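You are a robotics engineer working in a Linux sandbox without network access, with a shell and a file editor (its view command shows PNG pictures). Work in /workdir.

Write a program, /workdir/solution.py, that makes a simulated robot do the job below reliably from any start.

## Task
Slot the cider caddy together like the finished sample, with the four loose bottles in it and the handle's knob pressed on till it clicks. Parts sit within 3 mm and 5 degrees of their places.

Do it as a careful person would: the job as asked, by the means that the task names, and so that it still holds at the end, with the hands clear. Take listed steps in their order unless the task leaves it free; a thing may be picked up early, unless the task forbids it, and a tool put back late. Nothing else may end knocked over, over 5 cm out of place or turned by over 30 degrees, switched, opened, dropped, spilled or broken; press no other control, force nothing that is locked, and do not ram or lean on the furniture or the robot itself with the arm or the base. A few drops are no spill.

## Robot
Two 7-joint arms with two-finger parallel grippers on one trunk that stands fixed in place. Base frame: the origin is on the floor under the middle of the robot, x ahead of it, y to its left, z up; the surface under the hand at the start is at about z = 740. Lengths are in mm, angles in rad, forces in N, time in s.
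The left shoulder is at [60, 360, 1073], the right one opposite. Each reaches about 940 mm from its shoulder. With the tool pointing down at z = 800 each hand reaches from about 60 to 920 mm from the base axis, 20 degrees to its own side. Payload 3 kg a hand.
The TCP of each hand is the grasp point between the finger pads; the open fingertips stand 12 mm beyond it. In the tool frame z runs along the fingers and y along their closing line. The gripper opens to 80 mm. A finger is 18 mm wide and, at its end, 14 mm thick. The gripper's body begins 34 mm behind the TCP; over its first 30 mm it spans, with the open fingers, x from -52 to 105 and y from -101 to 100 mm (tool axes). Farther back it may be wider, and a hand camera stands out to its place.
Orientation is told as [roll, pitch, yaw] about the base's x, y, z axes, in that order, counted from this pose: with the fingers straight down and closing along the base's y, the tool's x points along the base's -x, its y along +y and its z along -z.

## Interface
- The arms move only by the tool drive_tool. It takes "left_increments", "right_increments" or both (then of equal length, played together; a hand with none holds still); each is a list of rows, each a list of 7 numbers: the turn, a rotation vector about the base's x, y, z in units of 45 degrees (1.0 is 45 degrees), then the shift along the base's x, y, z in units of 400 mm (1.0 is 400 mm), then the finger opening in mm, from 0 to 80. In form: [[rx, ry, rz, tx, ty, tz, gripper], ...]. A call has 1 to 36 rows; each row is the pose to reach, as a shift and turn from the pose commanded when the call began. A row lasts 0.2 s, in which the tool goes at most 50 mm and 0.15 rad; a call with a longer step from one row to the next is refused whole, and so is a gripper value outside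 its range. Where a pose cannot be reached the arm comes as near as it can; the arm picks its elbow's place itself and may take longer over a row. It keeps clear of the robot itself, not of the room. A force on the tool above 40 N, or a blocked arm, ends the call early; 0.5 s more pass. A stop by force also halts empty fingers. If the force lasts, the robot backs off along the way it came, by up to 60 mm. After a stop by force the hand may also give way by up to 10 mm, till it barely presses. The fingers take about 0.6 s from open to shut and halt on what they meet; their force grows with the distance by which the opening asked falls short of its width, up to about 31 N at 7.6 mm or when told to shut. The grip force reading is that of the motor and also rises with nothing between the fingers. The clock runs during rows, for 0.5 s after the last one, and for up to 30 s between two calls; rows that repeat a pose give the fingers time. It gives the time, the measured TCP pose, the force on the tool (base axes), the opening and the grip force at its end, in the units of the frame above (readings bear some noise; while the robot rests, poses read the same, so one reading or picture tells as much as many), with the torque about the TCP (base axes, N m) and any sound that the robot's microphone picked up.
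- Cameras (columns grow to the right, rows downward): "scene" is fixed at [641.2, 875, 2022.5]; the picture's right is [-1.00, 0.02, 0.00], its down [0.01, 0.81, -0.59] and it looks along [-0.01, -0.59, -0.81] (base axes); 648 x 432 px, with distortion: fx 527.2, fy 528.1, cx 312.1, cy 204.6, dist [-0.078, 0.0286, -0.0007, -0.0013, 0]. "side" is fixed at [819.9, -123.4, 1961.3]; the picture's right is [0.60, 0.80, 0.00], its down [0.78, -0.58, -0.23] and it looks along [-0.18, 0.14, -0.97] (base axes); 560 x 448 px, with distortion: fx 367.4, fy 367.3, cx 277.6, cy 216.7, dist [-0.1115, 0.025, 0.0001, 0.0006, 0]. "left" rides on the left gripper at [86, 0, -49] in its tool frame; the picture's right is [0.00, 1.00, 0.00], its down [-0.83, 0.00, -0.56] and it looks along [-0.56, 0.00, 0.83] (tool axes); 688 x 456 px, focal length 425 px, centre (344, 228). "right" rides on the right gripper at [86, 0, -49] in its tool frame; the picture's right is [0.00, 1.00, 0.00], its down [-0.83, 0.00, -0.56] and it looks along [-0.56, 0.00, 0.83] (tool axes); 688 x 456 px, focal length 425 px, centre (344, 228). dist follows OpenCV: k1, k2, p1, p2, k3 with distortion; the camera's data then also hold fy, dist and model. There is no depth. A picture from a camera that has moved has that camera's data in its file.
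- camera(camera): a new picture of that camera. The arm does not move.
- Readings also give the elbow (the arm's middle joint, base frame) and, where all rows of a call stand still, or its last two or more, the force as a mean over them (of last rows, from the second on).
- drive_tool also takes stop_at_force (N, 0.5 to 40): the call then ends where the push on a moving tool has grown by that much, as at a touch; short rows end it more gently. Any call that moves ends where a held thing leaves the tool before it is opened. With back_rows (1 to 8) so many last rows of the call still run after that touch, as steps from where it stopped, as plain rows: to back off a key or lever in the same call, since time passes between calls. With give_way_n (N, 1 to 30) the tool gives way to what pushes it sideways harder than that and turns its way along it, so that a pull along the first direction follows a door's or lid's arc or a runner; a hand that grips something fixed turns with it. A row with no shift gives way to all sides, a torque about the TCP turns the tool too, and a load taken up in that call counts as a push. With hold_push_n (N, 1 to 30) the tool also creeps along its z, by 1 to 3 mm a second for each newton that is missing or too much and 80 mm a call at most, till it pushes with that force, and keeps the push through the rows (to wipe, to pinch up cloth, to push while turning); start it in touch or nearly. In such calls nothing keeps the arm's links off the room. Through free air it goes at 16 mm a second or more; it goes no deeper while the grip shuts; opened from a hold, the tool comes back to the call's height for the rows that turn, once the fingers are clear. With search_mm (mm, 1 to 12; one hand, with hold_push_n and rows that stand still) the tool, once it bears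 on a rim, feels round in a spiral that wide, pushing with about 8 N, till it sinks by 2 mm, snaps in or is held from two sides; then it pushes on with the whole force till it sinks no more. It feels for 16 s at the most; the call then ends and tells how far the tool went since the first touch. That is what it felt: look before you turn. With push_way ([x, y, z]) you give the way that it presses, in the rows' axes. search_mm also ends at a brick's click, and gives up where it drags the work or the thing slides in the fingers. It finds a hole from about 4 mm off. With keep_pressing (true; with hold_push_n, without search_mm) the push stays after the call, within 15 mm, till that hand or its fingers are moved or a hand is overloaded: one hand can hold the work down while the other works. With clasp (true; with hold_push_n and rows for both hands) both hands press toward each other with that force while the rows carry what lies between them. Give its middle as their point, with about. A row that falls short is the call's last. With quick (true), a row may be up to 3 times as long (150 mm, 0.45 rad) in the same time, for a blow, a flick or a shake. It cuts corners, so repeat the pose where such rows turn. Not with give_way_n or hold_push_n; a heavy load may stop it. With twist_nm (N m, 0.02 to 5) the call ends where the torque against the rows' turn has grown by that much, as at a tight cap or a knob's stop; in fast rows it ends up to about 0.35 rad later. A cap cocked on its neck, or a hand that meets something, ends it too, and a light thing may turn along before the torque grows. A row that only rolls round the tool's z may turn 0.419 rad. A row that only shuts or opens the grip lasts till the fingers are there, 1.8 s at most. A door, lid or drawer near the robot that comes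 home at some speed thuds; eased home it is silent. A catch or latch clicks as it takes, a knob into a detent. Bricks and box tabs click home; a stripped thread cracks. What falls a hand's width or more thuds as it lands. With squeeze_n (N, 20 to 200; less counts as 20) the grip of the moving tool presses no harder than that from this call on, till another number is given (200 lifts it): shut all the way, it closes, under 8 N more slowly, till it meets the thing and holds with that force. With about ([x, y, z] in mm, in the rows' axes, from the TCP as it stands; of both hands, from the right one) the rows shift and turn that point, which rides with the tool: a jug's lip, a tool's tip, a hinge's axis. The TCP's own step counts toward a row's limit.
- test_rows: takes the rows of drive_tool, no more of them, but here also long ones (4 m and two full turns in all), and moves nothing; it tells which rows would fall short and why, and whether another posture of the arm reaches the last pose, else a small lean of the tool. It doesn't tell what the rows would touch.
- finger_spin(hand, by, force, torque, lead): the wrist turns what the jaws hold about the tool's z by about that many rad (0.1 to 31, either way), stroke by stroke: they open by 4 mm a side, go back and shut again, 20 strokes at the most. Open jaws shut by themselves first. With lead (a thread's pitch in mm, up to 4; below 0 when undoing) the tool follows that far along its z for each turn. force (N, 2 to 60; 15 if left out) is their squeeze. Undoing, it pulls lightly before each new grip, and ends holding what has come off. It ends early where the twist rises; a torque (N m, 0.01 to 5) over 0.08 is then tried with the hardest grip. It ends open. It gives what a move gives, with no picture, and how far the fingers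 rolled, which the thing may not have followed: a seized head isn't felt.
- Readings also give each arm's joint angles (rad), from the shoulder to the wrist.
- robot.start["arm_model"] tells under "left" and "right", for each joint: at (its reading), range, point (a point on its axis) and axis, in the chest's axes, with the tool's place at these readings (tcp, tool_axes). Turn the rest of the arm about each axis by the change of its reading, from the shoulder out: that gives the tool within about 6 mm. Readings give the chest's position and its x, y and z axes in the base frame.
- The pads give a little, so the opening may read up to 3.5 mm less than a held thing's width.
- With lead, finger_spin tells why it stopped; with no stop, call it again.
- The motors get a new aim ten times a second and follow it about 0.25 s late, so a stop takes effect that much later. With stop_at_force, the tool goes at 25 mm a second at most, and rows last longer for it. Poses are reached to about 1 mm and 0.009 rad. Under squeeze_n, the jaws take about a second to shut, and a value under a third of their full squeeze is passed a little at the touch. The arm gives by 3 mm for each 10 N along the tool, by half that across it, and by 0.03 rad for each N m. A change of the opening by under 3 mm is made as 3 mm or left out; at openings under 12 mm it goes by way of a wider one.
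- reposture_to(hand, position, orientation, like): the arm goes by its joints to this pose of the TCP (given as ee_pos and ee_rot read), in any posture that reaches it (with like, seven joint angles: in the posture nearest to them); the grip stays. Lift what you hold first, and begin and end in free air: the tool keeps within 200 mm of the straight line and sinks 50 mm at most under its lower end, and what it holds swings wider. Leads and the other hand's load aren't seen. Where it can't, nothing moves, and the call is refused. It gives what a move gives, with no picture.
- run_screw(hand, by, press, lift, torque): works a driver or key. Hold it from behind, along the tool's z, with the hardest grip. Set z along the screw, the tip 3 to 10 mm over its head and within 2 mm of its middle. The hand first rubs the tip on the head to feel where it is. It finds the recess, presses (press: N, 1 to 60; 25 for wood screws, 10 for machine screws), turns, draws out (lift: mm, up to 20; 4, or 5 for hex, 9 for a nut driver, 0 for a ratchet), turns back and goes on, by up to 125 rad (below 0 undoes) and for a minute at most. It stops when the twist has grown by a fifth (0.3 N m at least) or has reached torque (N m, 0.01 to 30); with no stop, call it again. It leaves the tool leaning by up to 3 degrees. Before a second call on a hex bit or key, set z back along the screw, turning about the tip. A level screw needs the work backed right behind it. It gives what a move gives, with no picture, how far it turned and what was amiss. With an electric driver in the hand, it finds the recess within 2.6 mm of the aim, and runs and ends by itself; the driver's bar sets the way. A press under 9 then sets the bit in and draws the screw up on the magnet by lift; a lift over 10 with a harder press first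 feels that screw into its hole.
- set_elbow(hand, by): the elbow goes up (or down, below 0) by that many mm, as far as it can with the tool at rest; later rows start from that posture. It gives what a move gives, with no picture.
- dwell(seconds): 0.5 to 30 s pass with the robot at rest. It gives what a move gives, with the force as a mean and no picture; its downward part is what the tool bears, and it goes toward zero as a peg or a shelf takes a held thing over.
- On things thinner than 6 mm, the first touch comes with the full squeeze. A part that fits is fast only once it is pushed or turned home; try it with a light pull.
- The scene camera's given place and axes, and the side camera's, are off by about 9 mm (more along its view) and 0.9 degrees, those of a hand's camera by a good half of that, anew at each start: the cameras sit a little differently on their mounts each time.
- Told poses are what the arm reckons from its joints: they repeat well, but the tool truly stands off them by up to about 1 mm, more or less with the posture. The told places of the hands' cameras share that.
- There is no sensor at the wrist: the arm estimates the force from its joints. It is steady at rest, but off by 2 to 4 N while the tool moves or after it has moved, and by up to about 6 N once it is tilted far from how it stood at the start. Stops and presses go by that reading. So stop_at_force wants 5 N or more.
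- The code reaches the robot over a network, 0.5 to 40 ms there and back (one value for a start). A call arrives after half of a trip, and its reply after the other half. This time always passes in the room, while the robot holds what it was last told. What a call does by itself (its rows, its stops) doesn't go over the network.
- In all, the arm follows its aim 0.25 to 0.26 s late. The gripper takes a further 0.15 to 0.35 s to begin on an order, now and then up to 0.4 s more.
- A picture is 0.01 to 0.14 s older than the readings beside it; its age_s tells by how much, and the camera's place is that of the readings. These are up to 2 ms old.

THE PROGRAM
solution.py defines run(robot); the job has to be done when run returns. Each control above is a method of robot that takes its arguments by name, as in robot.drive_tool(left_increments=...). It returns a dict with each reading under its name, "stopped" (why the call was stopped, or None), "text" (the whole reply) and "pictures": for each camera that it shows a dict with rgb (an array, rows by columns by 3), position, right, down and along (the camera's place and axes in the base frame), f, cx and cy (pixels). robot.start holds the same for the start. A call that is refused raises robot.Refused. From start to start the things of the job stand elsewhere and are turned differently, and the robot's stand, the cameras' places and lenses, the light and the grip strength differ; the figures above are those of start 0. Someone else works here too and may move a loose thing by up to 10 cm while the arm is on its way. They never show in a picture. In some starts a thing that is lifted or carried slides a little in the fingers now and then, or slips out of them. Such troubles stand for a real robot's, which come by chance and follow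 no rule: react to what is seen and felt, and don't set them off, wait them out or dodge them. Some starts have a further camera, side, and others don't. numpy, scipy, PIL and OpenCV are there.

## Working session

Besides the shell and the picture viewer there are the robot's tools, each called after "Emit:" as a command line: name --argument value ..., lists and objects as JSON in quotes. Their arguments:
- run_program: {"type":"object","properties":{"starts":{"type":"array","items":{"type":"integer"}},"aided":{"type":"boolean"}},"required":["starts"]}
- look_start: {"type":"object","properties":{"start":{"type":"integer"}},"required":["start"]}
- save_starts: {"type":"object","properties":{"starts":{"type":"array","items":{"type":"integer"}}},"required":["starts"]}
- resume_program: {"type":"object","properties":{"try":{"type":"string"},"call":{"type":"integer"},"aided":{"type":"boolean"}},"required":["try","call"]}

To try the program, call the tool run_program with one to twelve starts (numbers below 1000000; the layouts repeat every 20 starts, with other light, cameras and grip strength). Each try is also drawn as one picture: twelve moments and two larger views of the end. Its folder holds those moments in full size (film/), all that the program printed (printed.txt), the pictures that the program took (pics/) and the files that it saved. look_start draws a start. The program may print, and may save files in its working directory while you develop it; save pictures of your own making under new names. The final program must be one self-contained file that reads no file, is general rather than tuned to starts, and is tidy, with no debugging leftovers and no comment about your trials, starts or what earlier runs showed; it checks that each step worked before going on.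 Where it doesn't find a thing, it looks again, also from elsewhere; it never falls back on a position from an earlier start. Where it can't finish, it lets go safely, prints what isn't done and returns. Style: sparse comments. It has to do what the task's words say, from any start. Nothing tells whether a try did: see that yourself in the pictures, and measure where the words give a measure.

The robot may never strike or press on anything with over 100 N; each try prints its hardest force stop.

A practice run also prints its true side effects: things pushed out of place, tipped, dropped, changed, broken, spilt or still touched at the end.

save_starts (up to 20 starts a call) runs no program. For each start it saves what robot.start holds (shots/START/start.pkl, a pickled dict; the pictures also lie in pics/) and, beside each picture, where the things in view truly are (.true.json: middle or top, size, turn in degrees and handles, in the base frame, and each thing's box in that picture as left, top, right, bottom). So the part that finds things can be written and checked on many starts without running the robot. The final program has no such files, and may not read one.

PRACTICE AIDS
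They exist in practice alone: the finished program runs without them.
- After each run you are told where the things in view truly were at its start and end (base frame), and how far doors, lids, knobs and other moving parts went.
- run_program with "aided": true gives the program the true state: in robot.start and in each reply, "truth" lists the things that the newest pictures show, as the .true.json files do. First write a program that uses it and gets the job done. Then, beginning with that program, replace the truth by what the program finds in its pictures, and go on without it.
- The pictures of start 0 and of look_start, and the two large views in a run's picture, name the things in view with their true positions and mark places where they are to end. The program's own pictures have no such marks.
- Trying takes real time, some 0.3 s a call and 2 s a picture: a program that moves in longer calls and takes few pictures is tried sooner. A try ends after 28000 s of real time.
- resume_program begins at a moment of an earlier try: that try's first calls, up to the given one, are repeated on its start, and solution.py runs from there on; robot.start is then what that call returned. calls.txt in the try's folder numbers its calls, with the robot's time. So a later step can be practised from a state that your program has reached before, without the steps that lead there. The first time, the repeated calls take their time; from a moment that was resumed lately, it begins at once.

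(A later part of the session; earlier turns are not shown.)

```bash
cd /workdir && cat src/h_job.py src/z_note.py
```

```text
# ---------------------------------------------------------------- handling

ON_TABLE = spread(8, 0.6, 0.5, 5)
IN_HAND = np.r_[5, 0.5, 5, rad([0.9, 5, 0.7])]
PLAY = {FLOOR: FIXED, END: np.r_[0.6, 0.6, 0.3, rad([1.2, 0.2, 0.5])], HANDLE: spread(0.6, 0.3, 2.5), KNOB: spread(0.8, 0.5, 2.5),
        BOTTLE: spread(1, 0.08, 0.15), **dict.fromkeys((RAIL, LOWER, UPPER, PEG), spread(0.8, 0.5, 0.3))}
NEAR, FAR = (8, 5, 3, 2), (30, 20, 12, 7, 4, 2)


def shows(quality, thing):
    return merit(quality, [thing]) > (0.33 if thing.shape is BOTTLE else 0.48)


def may_be_there(quality, thing):
    """Whether a thing shows, as far as it is not hidden."""
    share, count = quality[thing]
    return shows(quality, thing) or share * count + 6 > 0.65 * count


class Handler(Planner):
    def park(self, *arms):
        for arm in arms:
            try:
                arm.park()
            except NoWay:
                arm.other.park()
                arm.park()

    def spot_check(self, thing, views):
        """Refits a resting thing; it is lost if it does not show there."""
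        before = thing.T
        for reaches in (NEAR, FAR):
            quality = fit({thing: spread(0.3, 0.4)}, views, self.things, reaches, [([thing], pose(thing.middle), ON_TABLE)])
            note("spot", thing.name, quality[thing], step_between(before, thing.T))
            if shows(quality, thing):
                return gap(before, nearest_twin(thing.shape, thing.T, before))
            thing.T = before
        raise Lost(thing)

    def take_hold(self, plan):
        """Looks at the thing from above, goes down and shuts the fingers on it."""
        arm, thing, grasp = plan.arm, plan.thing, plan.grasp
        self.park(arm.other)
        thing.T = thing.T @ plan.taken
        arm.travel(backed(thing.T @ grasp.T, 75), grasp.opening)
        for back in (75, 40):
            if back < 75:
                arm.move(backed(thing.T @ grasp.T, back), speed=16)
            before = thing.T
            shift, degrees = self.spot_check(thing, [arm.snap()])
            thing.T = nearest_twin(thing.shape, thing.T, before)
            if shift > 10 or degrees > 12:
                raise Trouble(f"the {thing.name} had moved")
        tool = thing.T @ grasp.T
        arm.settle(backed(tool, 24))
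        if arm.feel((tool - arm.T)[:3, 3], 7):
            raise Lost(thing)
        arm.grip(0)
        note("grip", thing.name, arm.width, step_between(tool, arm.T))
        if not -4.5 < arm.width - grasp.width < 1.5:
            arm.grip(grasp.opening)
            raise Lost(thing)
        pad = inv(arm.T) @ tool @ at(z=PAD)
        squared = pose(pad[:3, 3] * [1, 0, 1], swing(pad[:3, 1], Y) @ pad[:3, :3])
        arm.take(thing, squared @ at(z=-PAD) @ inv(grasp.T), grasp)

    def pick(self, plan):
        self.take_hold(plan)
        plan.arm.move(shifted(plan.arm.T, 40 * Z), speed=10)

    def hidden(self, thing):
        """Among the bottles too little shows of a divider to measure it."""
        return thing.shape in (LOWER, UPPER) and any(t.shape is BOTTLE for t in self.caddy())

    def watch(self, arm, views, extra=None, caddy=True, play=IN_HAND):
        """Refits the caddy and what the arm holds, trusting this arm's own camera for where they are."""
        members = self.caddy() if caddy else []
        level = at(*self.floor.p[:2], TABLE, heading(self.floor.T)) @ inv(self.floor.T)
        for thing in members:
            thing.T = level @ thing.T
        free = {t: PLAY[t.shape] for t in members if t.shape is not BOTTLE and not self.hidden(t)}
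        frame = list(free)
        free.update(extra or {})
        slack = {v: spread(0.25, 0.04) if v.mount is arm.mount else spread(1.2, 0.2) for v in views}
        groups = [(members, self.floor.T, spread(5, 0.15, 0.6, 2))]
        if arm.held:
            free[arm.held] = FIXED
            groups.append(([arm.held], arm.T @ at(z=PAD), play))
        before = {t: t.T for t in [*members, *free]}
        for reaches, swung in [(NEAR, 0), (FAR, 0)] + [(FAR, a) for a in (15, -15, 35, -35) if arm.held]:
            if arm.held:
                arm.held.T = arm.T @ at(z=PAD) @ spin(Y, swung) @ at(z=-PAD) @ arm.hold
            quality = fit(free, views, self.things, reaches, groups, slack=slack)
            note("watch", "%.2f" % merit(quality, frame), *[f"{t.name} {quality[t][0]:.2f}/{quality[t][1]} {np.round(step_between(before[t], t.T) * [1, 1, 1, 57, 57, 57], 1)}" for t in [*members[:1], arm.held, *(extra or ())] if t])
            found = not members or merit(quality, frame) > 0.5
            if found and (not arm.held or may_be_there(quality, arm.held)):
                if arm.held:
                    arm.hold = inv(arm.T) @ arm.held.T
                return quality
            for thing, T in before.items():
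                thing.T = T
        raise Trouble(f"the {arm.held.name} does not show in the hand") if found else Lost(self.floor)

    def let_go(self, arm):
        arm.release()
        arm.move(shifted(arm.T, 40 * Z), speed=8)

    def send_watcher(self, arm, goal, tools):
        """Brings the other hand's camera to where it sees the held part and its goal, clear of these poses of the hand."""
        focus = [arm.held, Thing(arm.held.shape, goal)]
        try:
            self.approach(arm.other, focus, 190 + 0.8 * arm.held.shape.radius, facing=arm.T[:3, 1],
                          keep_off=list(zip(tools, arm.chain.solve(tools)[0])))
        except NoWay:
            note("no watcher")

    def set_down(self, arm, goal):
        """Stands what the arm holds on the table."""
        thing = arm.held
        arm.travel(shifted(goal @ inv(arm.hold), 25 * Z))
        self.send_watcher(arm, goal, self.going(goal @ inv(arm.hold), UP))
        self.watch(arm, [arm.snap(), arm.other.snap()], caddy=False)
        arm.settle(shifted(goal @ inv(arm.hold), 8 * Z))
        if not arm.feel(-16 * Z, 6, 1.5):
            note("no touch")
        self.let_go(arm)
        thing.T = shifted(goal, (thing.p - goal[:3, 3]) * [1, 1, 0])
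        self.spot_check(thing, [arm.snap(), arm.other.snap()])

    def shift(self, thing, keep_clear=(), onward=None):
        """Moves a thing out of the way of the work or, with onward (a plan), to where that plan's hand can take it."""
        others = [t for t in self.things if t is not thing]
        for spot in self.spots(thing, [] if onward else [Thing(WORK, self.site), *keep_clear], onward):
            if onward and self.taking(onward.arm, onward.grasp, Thing(thing.shape, spot), others)[0] + onward.cost > 8.5:
                continue
            plan = self.plan(thing, spot, UP, limit=12)
            if plan.arm:
                note("shift", thing.name, spot[:3, 3], heading(spot), plan.arm.side, plan.cost)
                self.pick(plan)
                self.set_down(plan.arm, spot @ plan.put)
                return True
        return False

    def clear(self, parts, but=None):
        """Moves one of the small things that stand among these parts; returns whether it did."""
        return any(self.shift(t, parts) for t in self.small() if t is not but and any(between(part, t, 10) < 10 for part in parts))

    def slide(self, stand, goal):
        """Draws the holder or the rest along the table."""
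        riders, by = self.riders(stand), goal[:3, 3] - stand.p
        if self.clear([Thing(t.shape, shifted(t.T, by)) for t in [stand] + riders]):
            return False
        plan = self.plan(stand, goal, [], riders, limit=14)
        note("slide", stand.name, by, plan.cost)
        if plan.arm:
            self.take_hold(plan)
            start, plan.arm.held = plan.arm.T[:3, 3], None
            plan.arm.feel((goal[:3, 3] - stand.p) * [1, 1, 0], 12, 2)
            self.slide_by(stand, plan.arm.T[:3, 3] - start)
            self.let_go(plan.arm)
            for thing in [stand] + riders:
                self.spot_check(thing, [plan.arm.snap()])
        return True

    def look_about(self, point):
        """Pictures from several sides of the table round a point."""
        patch = [Thing(PATCH, at(*point[:2], TABLE + 15))]
        views = []
        for arm in sorted(self.arms, key=lambda arm: -arm.sign * point[1]):
            self.park(arm.other)
            for _ in range(3 - len(views)):
                try:
                    views.append(self.glance(arm, patch, 370, unlike=views))
                except NoWay:
                    break
            if len(views) == 3:
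                break
        return views

    def relocate(self, thing):
        """Finds a thing again that was moved or has fallen; the floor is sought with all that stands on it."""
        members = self.caddy() if thing is self.floor else [thing]
        if len(members) > 1:
            templates = [Template([(t.shape, inv(thing.T) @ t.T) for t in members], 360, 20)]
        else:
            templates = [Template([(thing.shape, T)], 360, play=spread(1, 2)) for T in lies(thing.shape)]
        centre = thing.middle
        views = self.look_about(centre)
        for area in ([(c - 190, c + 190) for c in centre[:2]], ROOM):
            if area is ROOM:
                views += self.tour(STOPS)
            share, found = self.best_match(templates, views, area, 5, members)
            note("relocate", thing.name, share, found and found[0].T)
            if share > (0.33 if thing.shape is BOTTLE else 0.48):
                for member, match in zip(members, found):
                    member.T = match.T
                return
        raise Stuck(f"the {thing.name} cannot be found")


PATCH = Shape("patch", [block(GREY, (-90, 90), (-90, 90), (0, 20))], 20)


# ---------------------------------------------------------------- the job

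class Stuck(Exception):
    """The job cannot go on."""


ASIDE = [(0, 0), (0, 0), (0.8, 0), (-0.8, 0), (0, 1), (0, -1), (1.6, 0), (-1.6, 0)]


def clicked(reply):
    return any(sound in str(reply.get("heard")) for sound in ("snap", "click"))


class Job(Handler):
    def __init__(self, robot):
        super().__init__(robot)
        self.to_slide, self.laid, self.inspected, self.clicked = {}, False, 0, False

    def error(self, seat):
        """How far a part is from its place in the caddy: mm and degrees."""
        place = self.floor.T @ seat.T
        T = nearest_twin(seat.shape, seat.thing.T, place)
        return norm(apply(T, seat.shape.middle) - apply(place, seat.shape.middle)), gap(T, place)[1]

    def inward(self, seat):
        return -unit(self.way(seat)[-1] * [1, 1, seat.shape is not END])

    def short(self, seat, thing, step=0 * Z):
        """How far a part still has to go in to get to this offset from its place."""
        return (self.goal(seat)[:3, 3] + step - thing.p) @ self.inward(seat)

    def sits(self, seat):
        shift, degrees = self.error(seat)
        if seat.shape is END and any(s.thing for s in self.seats if s.shape is PEG):
            return True
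        return shift < 2.7 and degrees < 4 and (seat.shape is not KNOB or self.clicked)

    def lay_floor(self):
        """Clears a site for the work and puts the floor there."""
        if self.site is None:
            self.floor = self.loose(FLOOR)[0]
            self.site, self.to_slide = self.choose_site()
        if any(self.shift(thing) for thing in self.crowd(self.site)):
            return
        for stand, goal in self.to_slide.items():
            if norm(stand.p - goal[:3, 3]) < 6 or self.slide(stand, goal):
                del self.to_slide[stand]
            return
        plan = self.plan(self.floor, self.site, UP, limit=20)
        if not self.stands_at(self.site):
            if not plan.arm:
                raise Stuck("no way to move the caddy's floor")
            self.pick(plan)
            return self.set_down(plan.arm, self.site @ plan.put)
        self.floor.T = nearest_twin(FLOOR, self.floor.T, self.site)
        self.laid = True

    def tool_for(self, arm, seat, twin, step):
        return shifted(self.goal(seat) @ twin, step) @ inv(arm.hold)

    def look(self, arm):
        in_cell = arm.held.shape is BOTTLE and arm.held.p[2] < TABLE + 60
        self.watch(arm, [arm.snap(), arm.other.snap()], play=IN_HAND * (0.02 if in_cell else 1))

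    def watch_seat(self, arm, seat, twin):
        self.send_watcher(arm, self.goal(seat), self.going(self.tool_for(arm, seat, twin, 0 * Z), self.way(seat)))

    def line_up(self, arm, seat, twin, step):
        """Brings the held part to an offset from its place, by what both cameras have just shown."""
        for _ in range(3):
            tool = self.tool_for(arm, seat, twin, step)
            shift, degrees = gap(arm.held.T, tool @ arm.hold)
            arm.settle(tool)
            if shift < 2 and degrees < 1:
                return
            self.look(arm)

    def push_home(self, arm, seat, twin, aside=0 * Z):
        """Takes the held part the last of its way; returns whether it got there."""
        if seat.shape is KNOB:
            return self.press(arm, seat, twin)
        if seat.shape is HANDLE:
            self.back_up(arm, -END_X - 6, -1, 32, self.tool_for(arm, seat, twin, 0 * Z))
        if seat.shape is END and arm.held.p[2] > TABLE + 3:
            arm.feel(-11 * Z, 6, 1.0)
            arm.settle(shifted(arm.T, 0.2 * Z))
        extra, force = {END: (2.5, 7), HANDLE: (0.0, 14)}.get(seat.shape, (1.0, 7))
        for _ in range(2):
            home = (self.tool_for(arm, seat, twin, aside) - arm.T)[:3, 3] * [1, 1, seat.shape is not END]
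            stopped = arm.feel(home + extra * self.inward(seat), force, 2.5)
            self.look(arm)
            short = self.short(seat, arm.held)
            note("pushed", stopped, arm.force, arm.other.force, short)
            if not 2.2 < short < 6:
                break
        if seat.shape is HANDLE:
            self.stand_off(arm.other, -1)
            self.watch_seat(arm, seat, twin)
        return short < 2.2

    def draw_back(self, arm, seat, step):
        """Draws the held part straight back to an offset from its place."""
        arm.feel(self.short(seat, arm.held, step) * self.inward(seat), 10)
        self.look(arm)
        if self.short(seat, arm.held, step) < -6:
            thing = arm.held
            self.let_go(arm)
            raise Lost(thing, "is stuck on its way in")

    def insert(self, arm, seat, twin):
        """Takes the held part in from its first station; where it catches, draws it back and tries a little aside."""
        station, asides = 0, list(ASIDE)
        self.look(arm)
        while asides:
            aside = self.floor.T[:3, :3] @ np.roll([*asides[0], 0], int(seat.shape in (END, HANDLE, KNOB)))
            self.line_up(arm, seat, twin, self.way(seat)[station] + aside)
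            if station == len(seat.way) - 1:
                if self.push_home(arm, seat, twin, aside):
                    return
            else:
                step = self.way(seat)[station + 1]
                arm.feel((self.tool_for(arm, seat, twin, step + aside) - arm.T)[:3, 3], 7)
                self.look(arm)
                if self.short(seat, arm.held, step) < 4:
                    station += 1
                    continue
            note("caught", station)
            asides.pop(0)
            self.draw_back(arm, seat, self.way(seat)[station])
        arm.move(self.tool_for(arm, seat, twin, self.way(seat)[0]), speed=6)
        raise Trouble(f"the {seat.shape.name} does not go in")

    def back_up(self, arm, x, side, opening, last):
        """Sets the other hand's fingers against the caddy on the handle's line, at x from this side; arm will get as far as last."""
        other, out = arm.other, side * self.floor.T[:3, 0]

        def stand(off, yaw):
            return hand_pose(apply(self.floor.T, (x, 0, HOLE_Z)) + (9.3 + off) * out, heading(self.floor.T) + yaw, 0, PAD)

        tools, their = [stand(0, yaw) for yaw in (0, 180)], (last, arm.chain.solve([last])[0][0])
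        q, awkward = other.chain.solve(tools)
        yaw = 180 * np.argmin(awkward + [8 * ramp(other.apart(T, joints, opening, their=their), 40, 0) for T, joints in zip(tools, q)])
        off = next((off for off in range(12, 60, 4) if other.room(stand(off, yaw), self.caddy(), opening) > 6), 12)
        other.travel(shifted(stand(off, yaw), 45 * Z), opening)
        other.move(stand(off, yaw), speed=10)
        self.look(arm)
        other.settle(stand(off, yaw))
        other.feel(-off * out, 10, 2)
        note("backed up", yaw, off, step_between(stand(0, yaw), other.T))

    def stand_off(self, arm, side):
        arm.move(shifted(arm.T, 12 * side * self.floor.T[:3, 0]), speed=4)
        arm.move(shifted(arm.T, 45 * Z), speed=12)

    def squeeze(self, arm, seat):
        """Brings both hands together along the handle, a little at a time, till the knob clicks or the push is too hard."""
        other, inward = arm.other, self.inward(seat)
        line, stand, idle = arm.T[:3, 3], other.T[:3, 3], (other.force - arm.force) @ inward / 2
        for _ in range(70):
            push, yielded = (other.force - arm.force) @ inward / 2 - idle, (other.T[:3, 3] - stand) @ inward
            astray = np.cross(inward, np.cross(arm.T[:3, 3] - line, inward))
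            note("press", round(push, 1), round(yielded, 1), round(self.short(seat, arm.held), 1), astray, arm.force, other.force, arm.width)
            if push > 32 or self.short(seat, arm.held) < -9:
                break
            reply = arm.drive_both(shifted(arm.aim, (1.0 if yielded < 1 else 0.4) * inward - 0.5 * astray),
                                   shifted(other.aim, -np.clip(0.5 * yielded + 0.3 * (push > 2), 0, 1) * inward))
            if clicked(reply):
                return True
        return False

    def press(self, arm, seat, twin):
        """Presses the knob on with the other hand behind the handle, then stands the ends upright; returns whether it clicked."""
        other, inward = arm.other, self.inward(seat)
        self.back_up(arm, seat.anchors[0].T[0, 3], 1, 0, self.tool_for(arm, seat, twin, 0 * Z))
        self.look(arm)
        reply = arm.drive(arm.paced([self.tool_for(arm, seat, twin, -5 * inward)], 2), stop_at_force=8)
        self.clicked = self.clicked or clicked(reply) or (self.short(seat, arm.held) < 9 and self.squeeze(arm, seat))
        arm.drive_both(arm.T, shifted(other.T, 0.5 * inward))
        self.stand_off(other, 1)
        self.watch_seat(arm, seat, twin)
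        if self.clicked:
            self.look(arm)
            note("centre", self.short(seat, arm.held))
            arm.settle(shifted(arm.T, self.short(seat, arm.held) * inward))
            self.back_up(arm, END_X - 6, -1, 32, arm.T)
            self.stand_off(other, -1)
            self.watch_seat(arm, seat, twin)
        return self.clicked

    def leave(self, arm, seat):
        """Lets go of a part in its place and measures how it sits."""
        thing = arm.held
        self.let_go(arm)
        seat.thing, thing.T = thing, self.goal(seat)
        quality = self.watch(arm, [arm.snap(), arm.other.snap()], {thing: 2 * PLAY[thing.shape]})
        if not shows(quality, thing):
            seat.thing = None
            raise Lost(thing)
        note("placed", thing.name, self.error(seat), step_between(self.floor.T @ seat.T, thing.T) * [1, 1, 1, 57, 57, 57])

    def fill(self, seat, plan):
        arm = plan.arm
        note("fill", plan.thing.name, arm.side, round(plan.cost, 1), plan.grasp.T[:3, 3], plan.grasp.T[:3, 2])
        self.pick(plan)
        arm.travel(self.tool_for(arm, seat, plan.put, self.way(seat)[0]))
        self.watch_seat(arm, seat, plan.put)
        self.insert(arm, seat, plan.put)
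        self.leave(arm, seat)

    def correct(self, seat):
        """Takes hold of a part that sits askew and eases it into place."""
        seat.corrections += 1
        plan = self.plan(seat.thing, self.goal(seat), [], limit=14)
        note("correct", seat.thing.name, self.error(seat), plan.cost)
        if not plan.arm:
            return
        self.inspected = 0
        arm, twin = plan.arm, inv(self.goal(seat)) @ nearest_twin(seat.shape, self.goal(seat), seat.thing.T @ plan.taken)
        self.take_hold(plan)
        thing, seat.thing = seat.thing, None
        try:
            self.send_watcher(arm, self.goal(seat), self.going(arm.T, []))
            self.look(arm)
            arm.settle(self.tool_for(arm, seat, twin, 4 * Z * (seat.shape is BOTTLE)))
            self.push_home(arm, seat, twin)
            self.leave(arm, seat)
        finally:
            if arm.held:
                self.let_go(arm)
                seat.thing = thing

    def inspect(self):
        """Measures every part of the caddy from four sides."""
        views = []
        for arm in self.arms:
            self.park(arm.other)
            for _ in range(2):
                try:
                    views.append(self.glance(arm, self.caddy(), 300, unlike=views))
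                except NoWay:
                    break
        self.watch(self.right, views, {t: 2 * PLAY[t.shape] for t in self.caddy() if not self.hidden(t)})
        self.inspected = len(self.caddy())
        note("inspect", *[f"{s.shape.name} {self.error(s)[0]:.1f}/{self.error(s)[1]:.1f}" for s in self.seats if s.thing])

    def prepare(self, seat):
        """Makes room for the next part or brings it within better reach; returns whether anything was done."""
        for in_hand in (False, True):
            plan = self.plan_seat(seat, self.small(), in_hand)
            if plan.arm:
                if self.clear(self.sweep(plan, self.goal(seat), self.way(seat), in_hand), plan.thing):
                    return True
                if in_hand and seat.shape in SMALL:
                    return any(self.shift(t, onward=plan) for t in self.loose(seat.shape))
        return False

    def advance(self):
        """Does the next step; returns False when none is left."""
        if not self.laid:
            self.lay_floor()
            return True
        seats = self.open_seats()
        if (not seats or seats[0].shape is HANDLE) and self.inspected != len(self.caddy()):
            self.inspect()
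        for seat in self.seats:
            if seat.thing and seat.corrections < 2 and not self.sits(seat):
                self.correct(seat)
                return True
        for seat in seats:
            plan = self.plan_seat(seat)
            if plan.arm:
                self.fill(seat, plan)
            if plan.arm or self.prepare(seat):
                return True
        if seats:
            raise Stuck(f"no way to bring the {seats[0].shape.name} to its place")
        return False

    def free_hands(self):
        """Puts down what the hands hold and lifts them clear."""
        for arm in self.arms:
            if arm.held:
                thing = arm.held
                things = arm.obstacles()
                for spot in self.spots(thing, [Thing(WORK, self.site)]):
                    goal = spot @ lies(thing.shape)[0]
                    twin = self.putting(arm, arm.grasp, thing.shape, goal, UP, things)[1]
                    if twin is not None:
                        self.set_down(arm, goal @ twin)
                        break
                else:
                    raise Stuck(f"no place to put the {thing.name} down")
            elif arm.T[2, 3] < TABLE + 240:
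                arm.feel(50 * Z, 10, 5)

    def recover(self, missing):
        self.free_hands()
        while missing:
            self.relocate(missing[-1])
            missing.pop()

    def build(self):
        missing, troubled, setbacks = [], False, 0
        for _ in range(70):
            try:
                if troubled:
                    self.recover(missing)
                    troubled = False
                if not self.advance():
                    return
            except Trouble as trouble:
                print(f"Setback: {trouble}")
                note("TROUBLE", trouble)
                troubled, setbacks = True, setbacks + 1
                if isinstance(trouble, Lost) and trouble.thing not in missing:
                    missing.append(trouble.thing)
                if setbacks > 12:
                    break
        raise Stuck("too many setbacks")

    def withdraw(self):
        """Lets go of what is still held, on whatever lies below, and takes both hands clear."""
        with suppress(Trouble, Stuck):
            self.free_hands()
        for arm in self.arms:
            with suppress(Trouble):
                if arm.held:
                    arm.feel(Z * (TABLE - arm.T[2, 3]), 6)
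                    self.let_go(arm)
        for arm in self.arms:
            with suppress(Trouble):
                self.park(arm)

    def report(self):
        for seat in self.seats:
            if not seat.thing:
                print(f"Not done: a {seat.shape.name} is not in the caddy.")
            elif np.any(np.array(self.error(seat)) > (3, 5)):
                print(f"Not done: a {seat.shape.name} sits %.1f mm and %.1f degrees off its place." % self.error(seat))
        print("The knob clicked home." if self.clicked else "Not done: the knob has not clicked home.")


def run(robot):
    job = Job(robot)
    try:
        job.survey()
        job.build()
    except (Trouble, Stuck) as reason:
        print(f"Cannot go on: {reason}.")
    job.withdraw()
    job.report()


def note(*words):
    with np.printoptions(precision=2, suppress=True):
        print(*[np.array(w, float) if isinstance(w, tuple) else w for w in words], flush=True, file=NOTE_FILE[0])


NOTE_FILE = [None]
```

```bash
cd /workdir && cat src/c0_colour.py src/c_vision.py src/d_search.py
```

```text
def ramp(x, zero, one):
    return np.clip((x - zero) / (one - zero), 0, 1)


def classify(rgb):
    """For each pixel how well it suits each colour of the kit, with the table taken as grey."""
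    logs = np.log(rgb + 6)
    red, blue, light = logs[..., 0] - logs[..., 1], logs[..., 2] - logs[..., 1], logs[..., 1]
    white = np.array([0.03, -0.11, 5.0])
    for spread_ in (0.12, 0.06):
        table = (np.hypot(red - white[0], blue - white[1]) < spread_) & (light > 4.1) & (light < 5.5)
        if table.mean() > 0.03:
            white = np.array([np.median(c[table][::7]) for c in (red, blue, light)], np.float32)
    cast = ramp(light, 5.58, 5.35)
    red, blue, light = red - white[0] * cast, blue - white[1] * cast, light - white[2]
    chroma, hue = np.hypot(red, blue), np.degrees(np.arctan2(blue, red))
    out = np.zeros(rgb.shape[:2] + (6,), np.float32)
    out[..., GREY] = ramp(chroma, 0.19, 0.11) * ramp(light, -1.1, -0.6)
    out[..., WOOD] = ramp(chroma, 0.12, 0.2) * ramp(hue, -82, -74) * ramp(hue, -38, -48) * ramp(light, -1.7, -0.9)
    out[..., BLUE] = ramp(0.55 * blue - 0.8 * red, 0.12, 0.25)
    out[..., GREEN] = ramp(chroma, 0.2, 0.35) * ramp(hue, -135, -120) * ramp(hue, -82, -89)
    out[..., BROWN] = ramp(red, 0.06, 0.18) * np.maximum(ramp(hue, -72, -60) * ramp(light, -0.4, -0.85), ramp(hue, -48, -40))
    out[..., GOLD] = ramp(chroma, 0.14, 0.25) * ramp(hue, -100, -92) * ramp(hue, -66, -74)
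    return out


# ---------------------------------------------------------------- seeing

class Thing:
    def __init__(self, shape, T):
        self.shape, self.T = shape, T

    @property
    def name(self):
        return self.shape.name

    @property
    def p(self):
        return self.T[:3, 3]

    @property
    def middle(self):
        return apply(self.T, self.shape.middle)

    @property
    def hull(self):
        return apply(self.T, self.shape.hull)

    @property
    def lowest(self):
        return self.hull[:, 2].min()

    def distance(self, points):
        return self.shape.distance(apply(inv(self.T), points))


def fingers(shape, tool, width):
    return [Thing(shape, tool @ at(yaw=yaw) @ at(y=width / 2)) for yaw in (0, 180)]


class Mount:
    """How a camera truly sits against its told place."""

    def __init__(self):
        self.T = np.eye(4)


class Eye:
    """A hand's camera with the tool at some pose; hands are the parts of the robot that it may see."""

    def __init__(self, tool, mount, hands):
        self.told, self.mount, self.slack, self.hands = tool @ LENS, mount, np.eye(4), hands
        self.f, self.centre, self.size = np.array([425.0, 425.0]), np.array([343.5, 227.5]), np.array([688, 456])

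    @property
    def T(self):
        return self.told @ self.mount.T @ self.slack

    def project(self, points):
        q = apply(inv(self.T), points)
        return q[..., :2] / np.maximum(q[..., 2:], 1.0) * self.f + self.centre

    def rays(self, pixels):
        flat = (np.asarray(pixels, float) - self.centre) / self.f
        return np.concatenate([flat, np.ones_like(flat[..., :1])], -1) @ self.T[:3, :3].T

    def inside(self, pixels, rim=2):
        return np.all((pixels > rim) & (pixels < self.size - 1 - rim), -1)

    def faces(self, thing):
        q = apply(inv(self.T), thing.middle)
        return np.all(np.abs(q[:2]) < (q[2] + 2 * thing.shape.radius) * self.size / 2 / self.f + thing.shape.radius)

    def cover(self, things, grow=0):
        """The pixels that these things take up."""
        mask = np.zeros(self.size[::-1], np.uint8)
        for thing in things:
            corners = apply(thing.T, thing.shape.corners)
            pixels = self.project(corners)
            if ((corners - self.T[:3, 3]) @ self.T[:3, 2]).min() > 10 and self.inside(pixels, -100).any():
                for patch in np.split(np.round(pixels).astype(np.int32), thing.shape.cuts):
                    cv2.fillPoly(mask, [patch], 1)
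        return cv2.dilate(mask, np.ones((2 * grow + 1, 2 * grow + 1), np.uint8)) > 0

    def first(self, points, things, short=1.0):
        """For each point the index of the nearest thing in front of it, or -1."""
        eye = self.T[:3, 3]
        best, index = np.full(len(points), np.inf), np.full(len(points), -1)
        length = norm(points - eye, axis=1)
        ways = (points - eye) / length[:, None]
        for k, thing in enumerate(things):
            to = thing.middle - eye
            near = np.flatnonzero((norm(np.cross(ways, to), axis=1) < thing.shape.radius) & (ways @ to - thing.shape.radius < length))
            if len(near):
                back = inv(thing.T)
                t = thing.shape.entry(apply(back, eye), apply(back, points[near]), short)
                closer = t < best[near]
                best[near[closer]], index[near[closer]] = t[closer], k
        return index


class View(Eye):
    def __init__(self, picture, tool, mount, hands):
        axes = Rotation.from_matrix(np.array([picture["right"], picture["down"], picture["along"]]).T).as_matrix()
        super().__init__(pose(tool[:3, 3], axes @ LENS[:3, :3].T), mount, hands)
        self.smooth = cv2.GaussianBlur(picture["rgb"].astype(np.float32), (0, 0), 0.6)
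        self.classes = classify(self.smooth)
        self.f = np.array([picture["f"], picture.get("fy", picture["f"])])
        self.centre = np.array([picture["cx"], picture["cy"]]) - 0.5
        self.size = np.array(self.smooth.shape[1::-1])


def sample(image, pixels):
    flat = pixels.reshape(-1, 2).astype(np.float32)
    padded = np.resize(flat, (-(-len(flat) // 256), 256, 2))
    layers = [cv2.remap(np.ascontiguousarray(image[..., k:k + 4]), padded, None, cv2.INTER_LINEAR,
                        borderMode=cv2.BORDER_REPLICATE).reshape(padded.size // 2, -1) for k in range(0, image.shape[2], 4)]
    return np.hstack(layers)[:len(flat)].reshape(*pixels.shape[:-1], -1)


class Edges:
    """The edge points of a thing that a view should show, and where the picture has them."""

    def __init__(self, view, thing, others, reach):
        shape, self.view, self.thing = thing.shape, view, thing
        eye = apply(inv(thing.T), view.T[:3, 3])
        ways = unit(eye - shape.points)
        face1, face2 = np.sum(ways * shape.n1, 1), np.sum(ways * shape.n2, 1)
        rim = (face1 > 0) != (face2 > 0)
        world = apply(thing.T, shape.points)
        pixels = view.project(world)
        ahead = (world - view.T[:3, 3]) @ view.T[:3, 2] > 30
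        index = np.flatnonzero((rim | (shape.crease & (np.minimum(face1, face2) > 0.1))) & ahead & view.inside(pixels, 4))
        if len(index):
            lifted = shape.points[index] + 0.4 * unit(shape.n1[index] + shape.n2[index])
            index = index[view.first(apply(thing.T, lifted), [thing] + others + view.hands) < 0]
        along = view.project(apply(thing.T, shape.points[index] + 0.5 * shape.tangents[index])) - pixels[index]
        keep = norm(along, axis=1) > 0.1
        index, along = index[keep], unit(along[keep])
        self.index, self.points, self.count = index, shape.points[index], len(index)
        self.rim = rim[index]
        if not self.count:
            self.normals, self.targets, self.weights = np.zeros((0, 2)), np.zeros((0, 2)), np.zeros(0)
            return
        pixels, normals = pixels[index], along[:, ::-1] * [1, -1]
        outward = view.project(apply(thing.T, self.points + 0.5 * (shape.n1 + shape.n2)[index])) - pixels
        normals *= np.where(np.sum(outward * normals, 1) < 0, -1, 1)[:, None]
        self.normals = normals
        self.match(pixels, along, shape.colours[index], reach)

    def match(self, pixels, along, colours, reach):
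        offsets = np.arange(-reach - 3, reach + 3.1, 0.5)
        line = pixels[:, None] + offsets[:, None] * self.normals[:, None]
        profile = np.mean([sample(self.view.smooth, line + k * along[:, None]) for k in (-1.5, 0, 1.5)], 0)
        rows = np.arange(self.count)
        own = sample(self.view.classes, line)[rows, :, colours]
        slope = norm(profile[:, 2:] - profile[:, :-2], axis=2)
        level = np.sqrt(profile[:, 6:-6].mean(2) / 128 + 0.15)
        left, here, right = slope[:, 4:-6], slope[:, 5:-5], slope[:, 6:-4]
        inner, outer = np.maximum(own[:, 1:-11], own[:, 3:-9]), own[:, 11:-1]
        likely = np.where(self.rim[:, None], (self.thing.shape.sheen + inner) * (1.3 - outer), 0.03 + np.minimum(inner, outer))
        strength = np.minimum(here / level, 25) * likely * ((here >= left) & (here > right))
        offsets = offsets[6:-6]
        pick = np.argmax(strength * np.exp(-0.5 * (offsets / (0.7 * reach)) ** 2), 1)
        a, b, c = left[rows, pick], here[rows, pick], right[rows, pick]
        offset = offsets[pick] + 0.25 * np.clip((a - c) / np.minimum(a - 2 * b + c, -1e-6), -1, 1)
        self.targets = pixels + offset[:, None] * self.normals
        self.weights = np.clip((strength[rows, pick] - 2.0) / 8, 0, 1) * np.where(self.rim, 1.0, 0.5)

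    def residuals(self):
        return np.sum((self.view.project(apply(self.thing.T, self.points)) - self.targets) * self.normals, 1)

    def slopes(self):
        """How the residuals change with a step of the thing and with a step of the camera."""
        to_camera = inv(self.view.T) @ self.thing.T
        q = apply(to_camera, self.points)
        n = self.normals * self.view.f
        g = np.c_[n, -np.sum(n * q[:, :2], 1) / q[:, 2]] / q[:, 2:]
        local = g @ to_camera[:3, :3]
        return np.c_[local, np.cross(self.points, local)], -np.c_[g, np.cross(q, g)]


def spread(shift, tilt=None, z=None, yaw=None):
    degrees = [tilt, tilt, tilt if yaw is None else yaw]
    return np.r_[shift, shift, shift if z is None else z, rad(degrees)]


def carried(A):
    """Turns a small step of a frame into the step of a frame that stands at A in it."""
    R = A[:3, :3].T
    return np.block([[R, -R @ np.cross(np.eye(3), A[:3, 3])], [np.zeros((3, 3)), R]])


def fit(free, views, others=(), reaches=(8, 5, 3, 2), groups=(), mounts=(), slack=None):
    """Moves the things in free (thing: spread of its pose) till their edges lie on those of the views.

    A group (things, frame, spread) also moves as one; slack (view: spread) lets single pictures shift.
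    Returns for each thing the share of its outline that was found and the number of outline points.
    """
    spreads = {**free, **{mount: spread(6, 0.6, 9) for mount in mounts}, **(slack or {}), **{k: g[2] for k, g in enumerate(groups)}}
    for view in slack or ():
        view.slack = np.eye(4)
    place = {owner: slice(6 * k, 6 * k + 6) for k, owner in enumerate(spreads)}
    stiffness = np.concatenate(list(spreads.values())) ** -2.0
    total = np.zeros(len(stiffness))
    links = {thing: [(thing, np.eye(6))] + [(k, carried(inv(frame) @ thing.T))
                                            for k, (members, frame, _) in enumerate(groups) if thing in members] for thing in free}
    scene = list(free) + [o for o in others if o not in free]
    for reach in reaches:
        sets = [Edges(view, thing, [o for o in scene if o is not thing], reach) for view in views for thing in free if view.faces(thing)]
        sets = [e for e in sets if e.count]
        for scale in (0.5 * reach, 0.3 * reach, max(0.15 * reach, 0.5)):
            H, b = np.diag(stiffness), stiffness * total
            for e in sets:
                r = e.residuals()
                w = e.weights / (1 + (r / scale) ** 2) ** 2 / max(scale, 1.0) ** 2 * min(1.0, 100 / e.count)
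                by_thing, by_camera = e.slopes()
                parts = [(place[owner], by_thing @ A) for owner, A in links[e.thing]]
                parts += [(place[owner], by_camera) for owner in (e.view.mount, e.view) if owner in place]
                for i, Ji in parts:
                    b[i] += Ji.T @ (w * r)
                    for j, Jj in parts:
                        H[i, j] += Ji.T @ (w[:, None] * Jj)
            step = -np.linalg.solve(H, b)
            total += step
            for k, (members, frame, _) in enumerate(groups):
                change = nudged(frame, step[place[k]]) @ inv(frame)
                for thing in members:
                    thing.T = trued(change @ thing.T)
            for owner in (*free, *mounts):
                owner.T = nudged(owner.T, step[place[owner]])
            for view in slack or ():
                view.slack = nudged(view.slack, step[place[view]])
    quality = {}
    for thing in free:
        found = [((np.abs(e.residuals()) < 1.2) & (e.weights > 0.1))[e.rim] for e in sets if e.thing is thing]
        found = np.concatenate(found) if found else np.zeros(0)
        quality[thing] = (found.mean() if len(found) else 0.0, len(found))
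    return quality


# ---------------------------------------------------------------- searching

ROOM = (370, 1120), (-680, 680)
RESTING = spread(15, 0.3, 0.5, 8)


class Template:
    """Points in and round some parts (shape, pose) as they rest, sorted by height and colour."""

    def __init__(self, parts, period=180, lowest=2.0, play=spread(0.01, 0.01)):
        self.parts, self.period, self.play = parts, period, play
        things = [Thing(shape, T) for shape, T in parts]
        points = np.concatenate([apply(t.T, t.shape.hull) for t in things])
        low, high = points.min(0), points.max(0)
        self.reach = norm(points[:, :2], axis=1).max() + 15
        self.layers = []
        random = np.random.default_rng(0)
        foot = max(low[2] + 2, lowest)
        for z in np.linspace(foot, high[2] - 2.5, int(np.clip((high[2] - foot) / 6, 2, 7))):
            grid = np.stack(np.meshgrid(*(np.arange(low[k] - 12, high[k] + 12, 1.5) for k in (0, 1)), [z]), -1).reshape(-1, 3)
            solids = [(solid.colour, solid.distance(apply(inv(t.T), grid))) for t in things for solid in t.shape.solids]
            nearest = np.min([d for _, d in solids], 0)
            for colour in {c for c, _ in solids}:
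                own = np.min([d for c, d in solids if c == colour], 0)
                inner, outer = grid[(own < -1) & (own > -14), :2], grid[(own < 11) & (nearest > 5), :2]
                if len(inner) > 8:
                    self.layers.append((z, colour, *(random.permutation(p)[:40] for p in (inner, outer))))


def standing(shape):
    return Template([(shape, at())], 0 if shape.round else 180, {BOTTLE: 80, PEG: 20, FLOOR: 20}.get(shape, 6))


def unexplained(views, known):
    return [{None: (~view.cover(list(known) + view.hands, 2)).astype(np.float32)} for view in views]


def evidence(views, known, z, colour, xs, ys):
    """How much the views agree that this colour lies at each cell of a level plane."""
    plane = np.array([[xs[1] - xs[0], 0, xs[0]], [0, ys[1] - ys[0], ys[0]], [0, 0, z], [0, 0, 1]])
    sums = np.zeros((len(ys), len(xs), 2), np.float32)
    for view, free in zip(views, known):
        K = np.array([[view.f[0], 0, view.centre[0]], [0, view.f[1], view.centre[1]], [0, 0, 1]])
        H = K @ (inv(view.T) @ plane)[:3]
        if colour not in free:
            free[colour] = cv2.merge([(view.classes[..., colour] - view.classes[..., GREY]) * free[None], free[None]])
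        ahead = H[2, 0] * np.arange(len(xs)) + H[2, 1] * np.arange(len(ys))[:, None] + H[2, 2] > 30
        sums += ahead[..., None] * cv2.warpPerspective(free[colour], H, (len(xs), len(ys)), flags=cv2.INTER_LINEAR | cv2.WARP_INVERSE_MAP)
    return sums[..., 0] / (sums[..., 1] + 0.5)


def search(template, views, known, area=ROOM, count=4, cell=3.0):
    """The likeliest places (score, pose on the table) of a template, leaving out what the known things explain."""
    rim = int(template.reach / cell) + 1
    xs, ys = (np.arange(low - rim * cell, high + rim * cell, cell) for low, high in area)
    free = unexplained(views, known)
    maps = [evidence(views, free, TABLE + z, colour, xs, ys) for z, colour, _, _ in template.layers]
    rows, columns = len(ys) - 2 * rim, len(xs) - 2 * rim
    best, best_yaw = np.full((rows, columns), -9, np.float32), np.zeros((rows, columns))
    for yaw in np.arange(0, template.period or 1, np.clip(500 / template.reach, 4, 15)):
        R, score = at(yaw=yaw)[:2, :2], np.zeros((rows, columns), np.float32)
        for layer, (_, _, inner, outer) in zip(maps, template.layers):
            for points, weight in ((inner, 1.0), (outer, -0.4)):
                part = np.zeros_like(score)
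                for i, j in np.round(points @ R.T / cell).astype(int) + rim:
                    part += layer[j:j + rows, i:i + columns]
                score += part * np.float32(weight / max(len(points), 1) / len(maps))
        best_yaw[score > best] = yaw
        best = np.maximum(best, score)
    peaks = np.argwhere((best == ndimage.maximum_filter(best, 11)) & (best > 0.1))
    peaks = sorted(peaks, key=lambda cell_: -best[tuple(cell_)])[:count]
    return [(best[j, i], at(xs[i + rim], ys[j + rim], TABLE, best_yaw[j, i])) for j, i in peaks]


def table_outline(views, known):
    """The table top as a convex polygon."""
    xs, ys = np.arange(300, 1300, 4.0), np.arange(-800, 800, 4.0)
    grey = evidence(views, unexplained(views, known), TABLE, GOLD, xs, ys) < -0.45
    labels, _ = ndimage.label(ndimage.binary_opening(grey, iterations=4))
    rows, columns = np.nonzero(labels == np.argmax(np.bincount(labels.ravel())[1:]) + 1)
    return cv2.convexHull(np.c_[xs[columns], ys[rows]].astype(np.float32))[:, 0]
```

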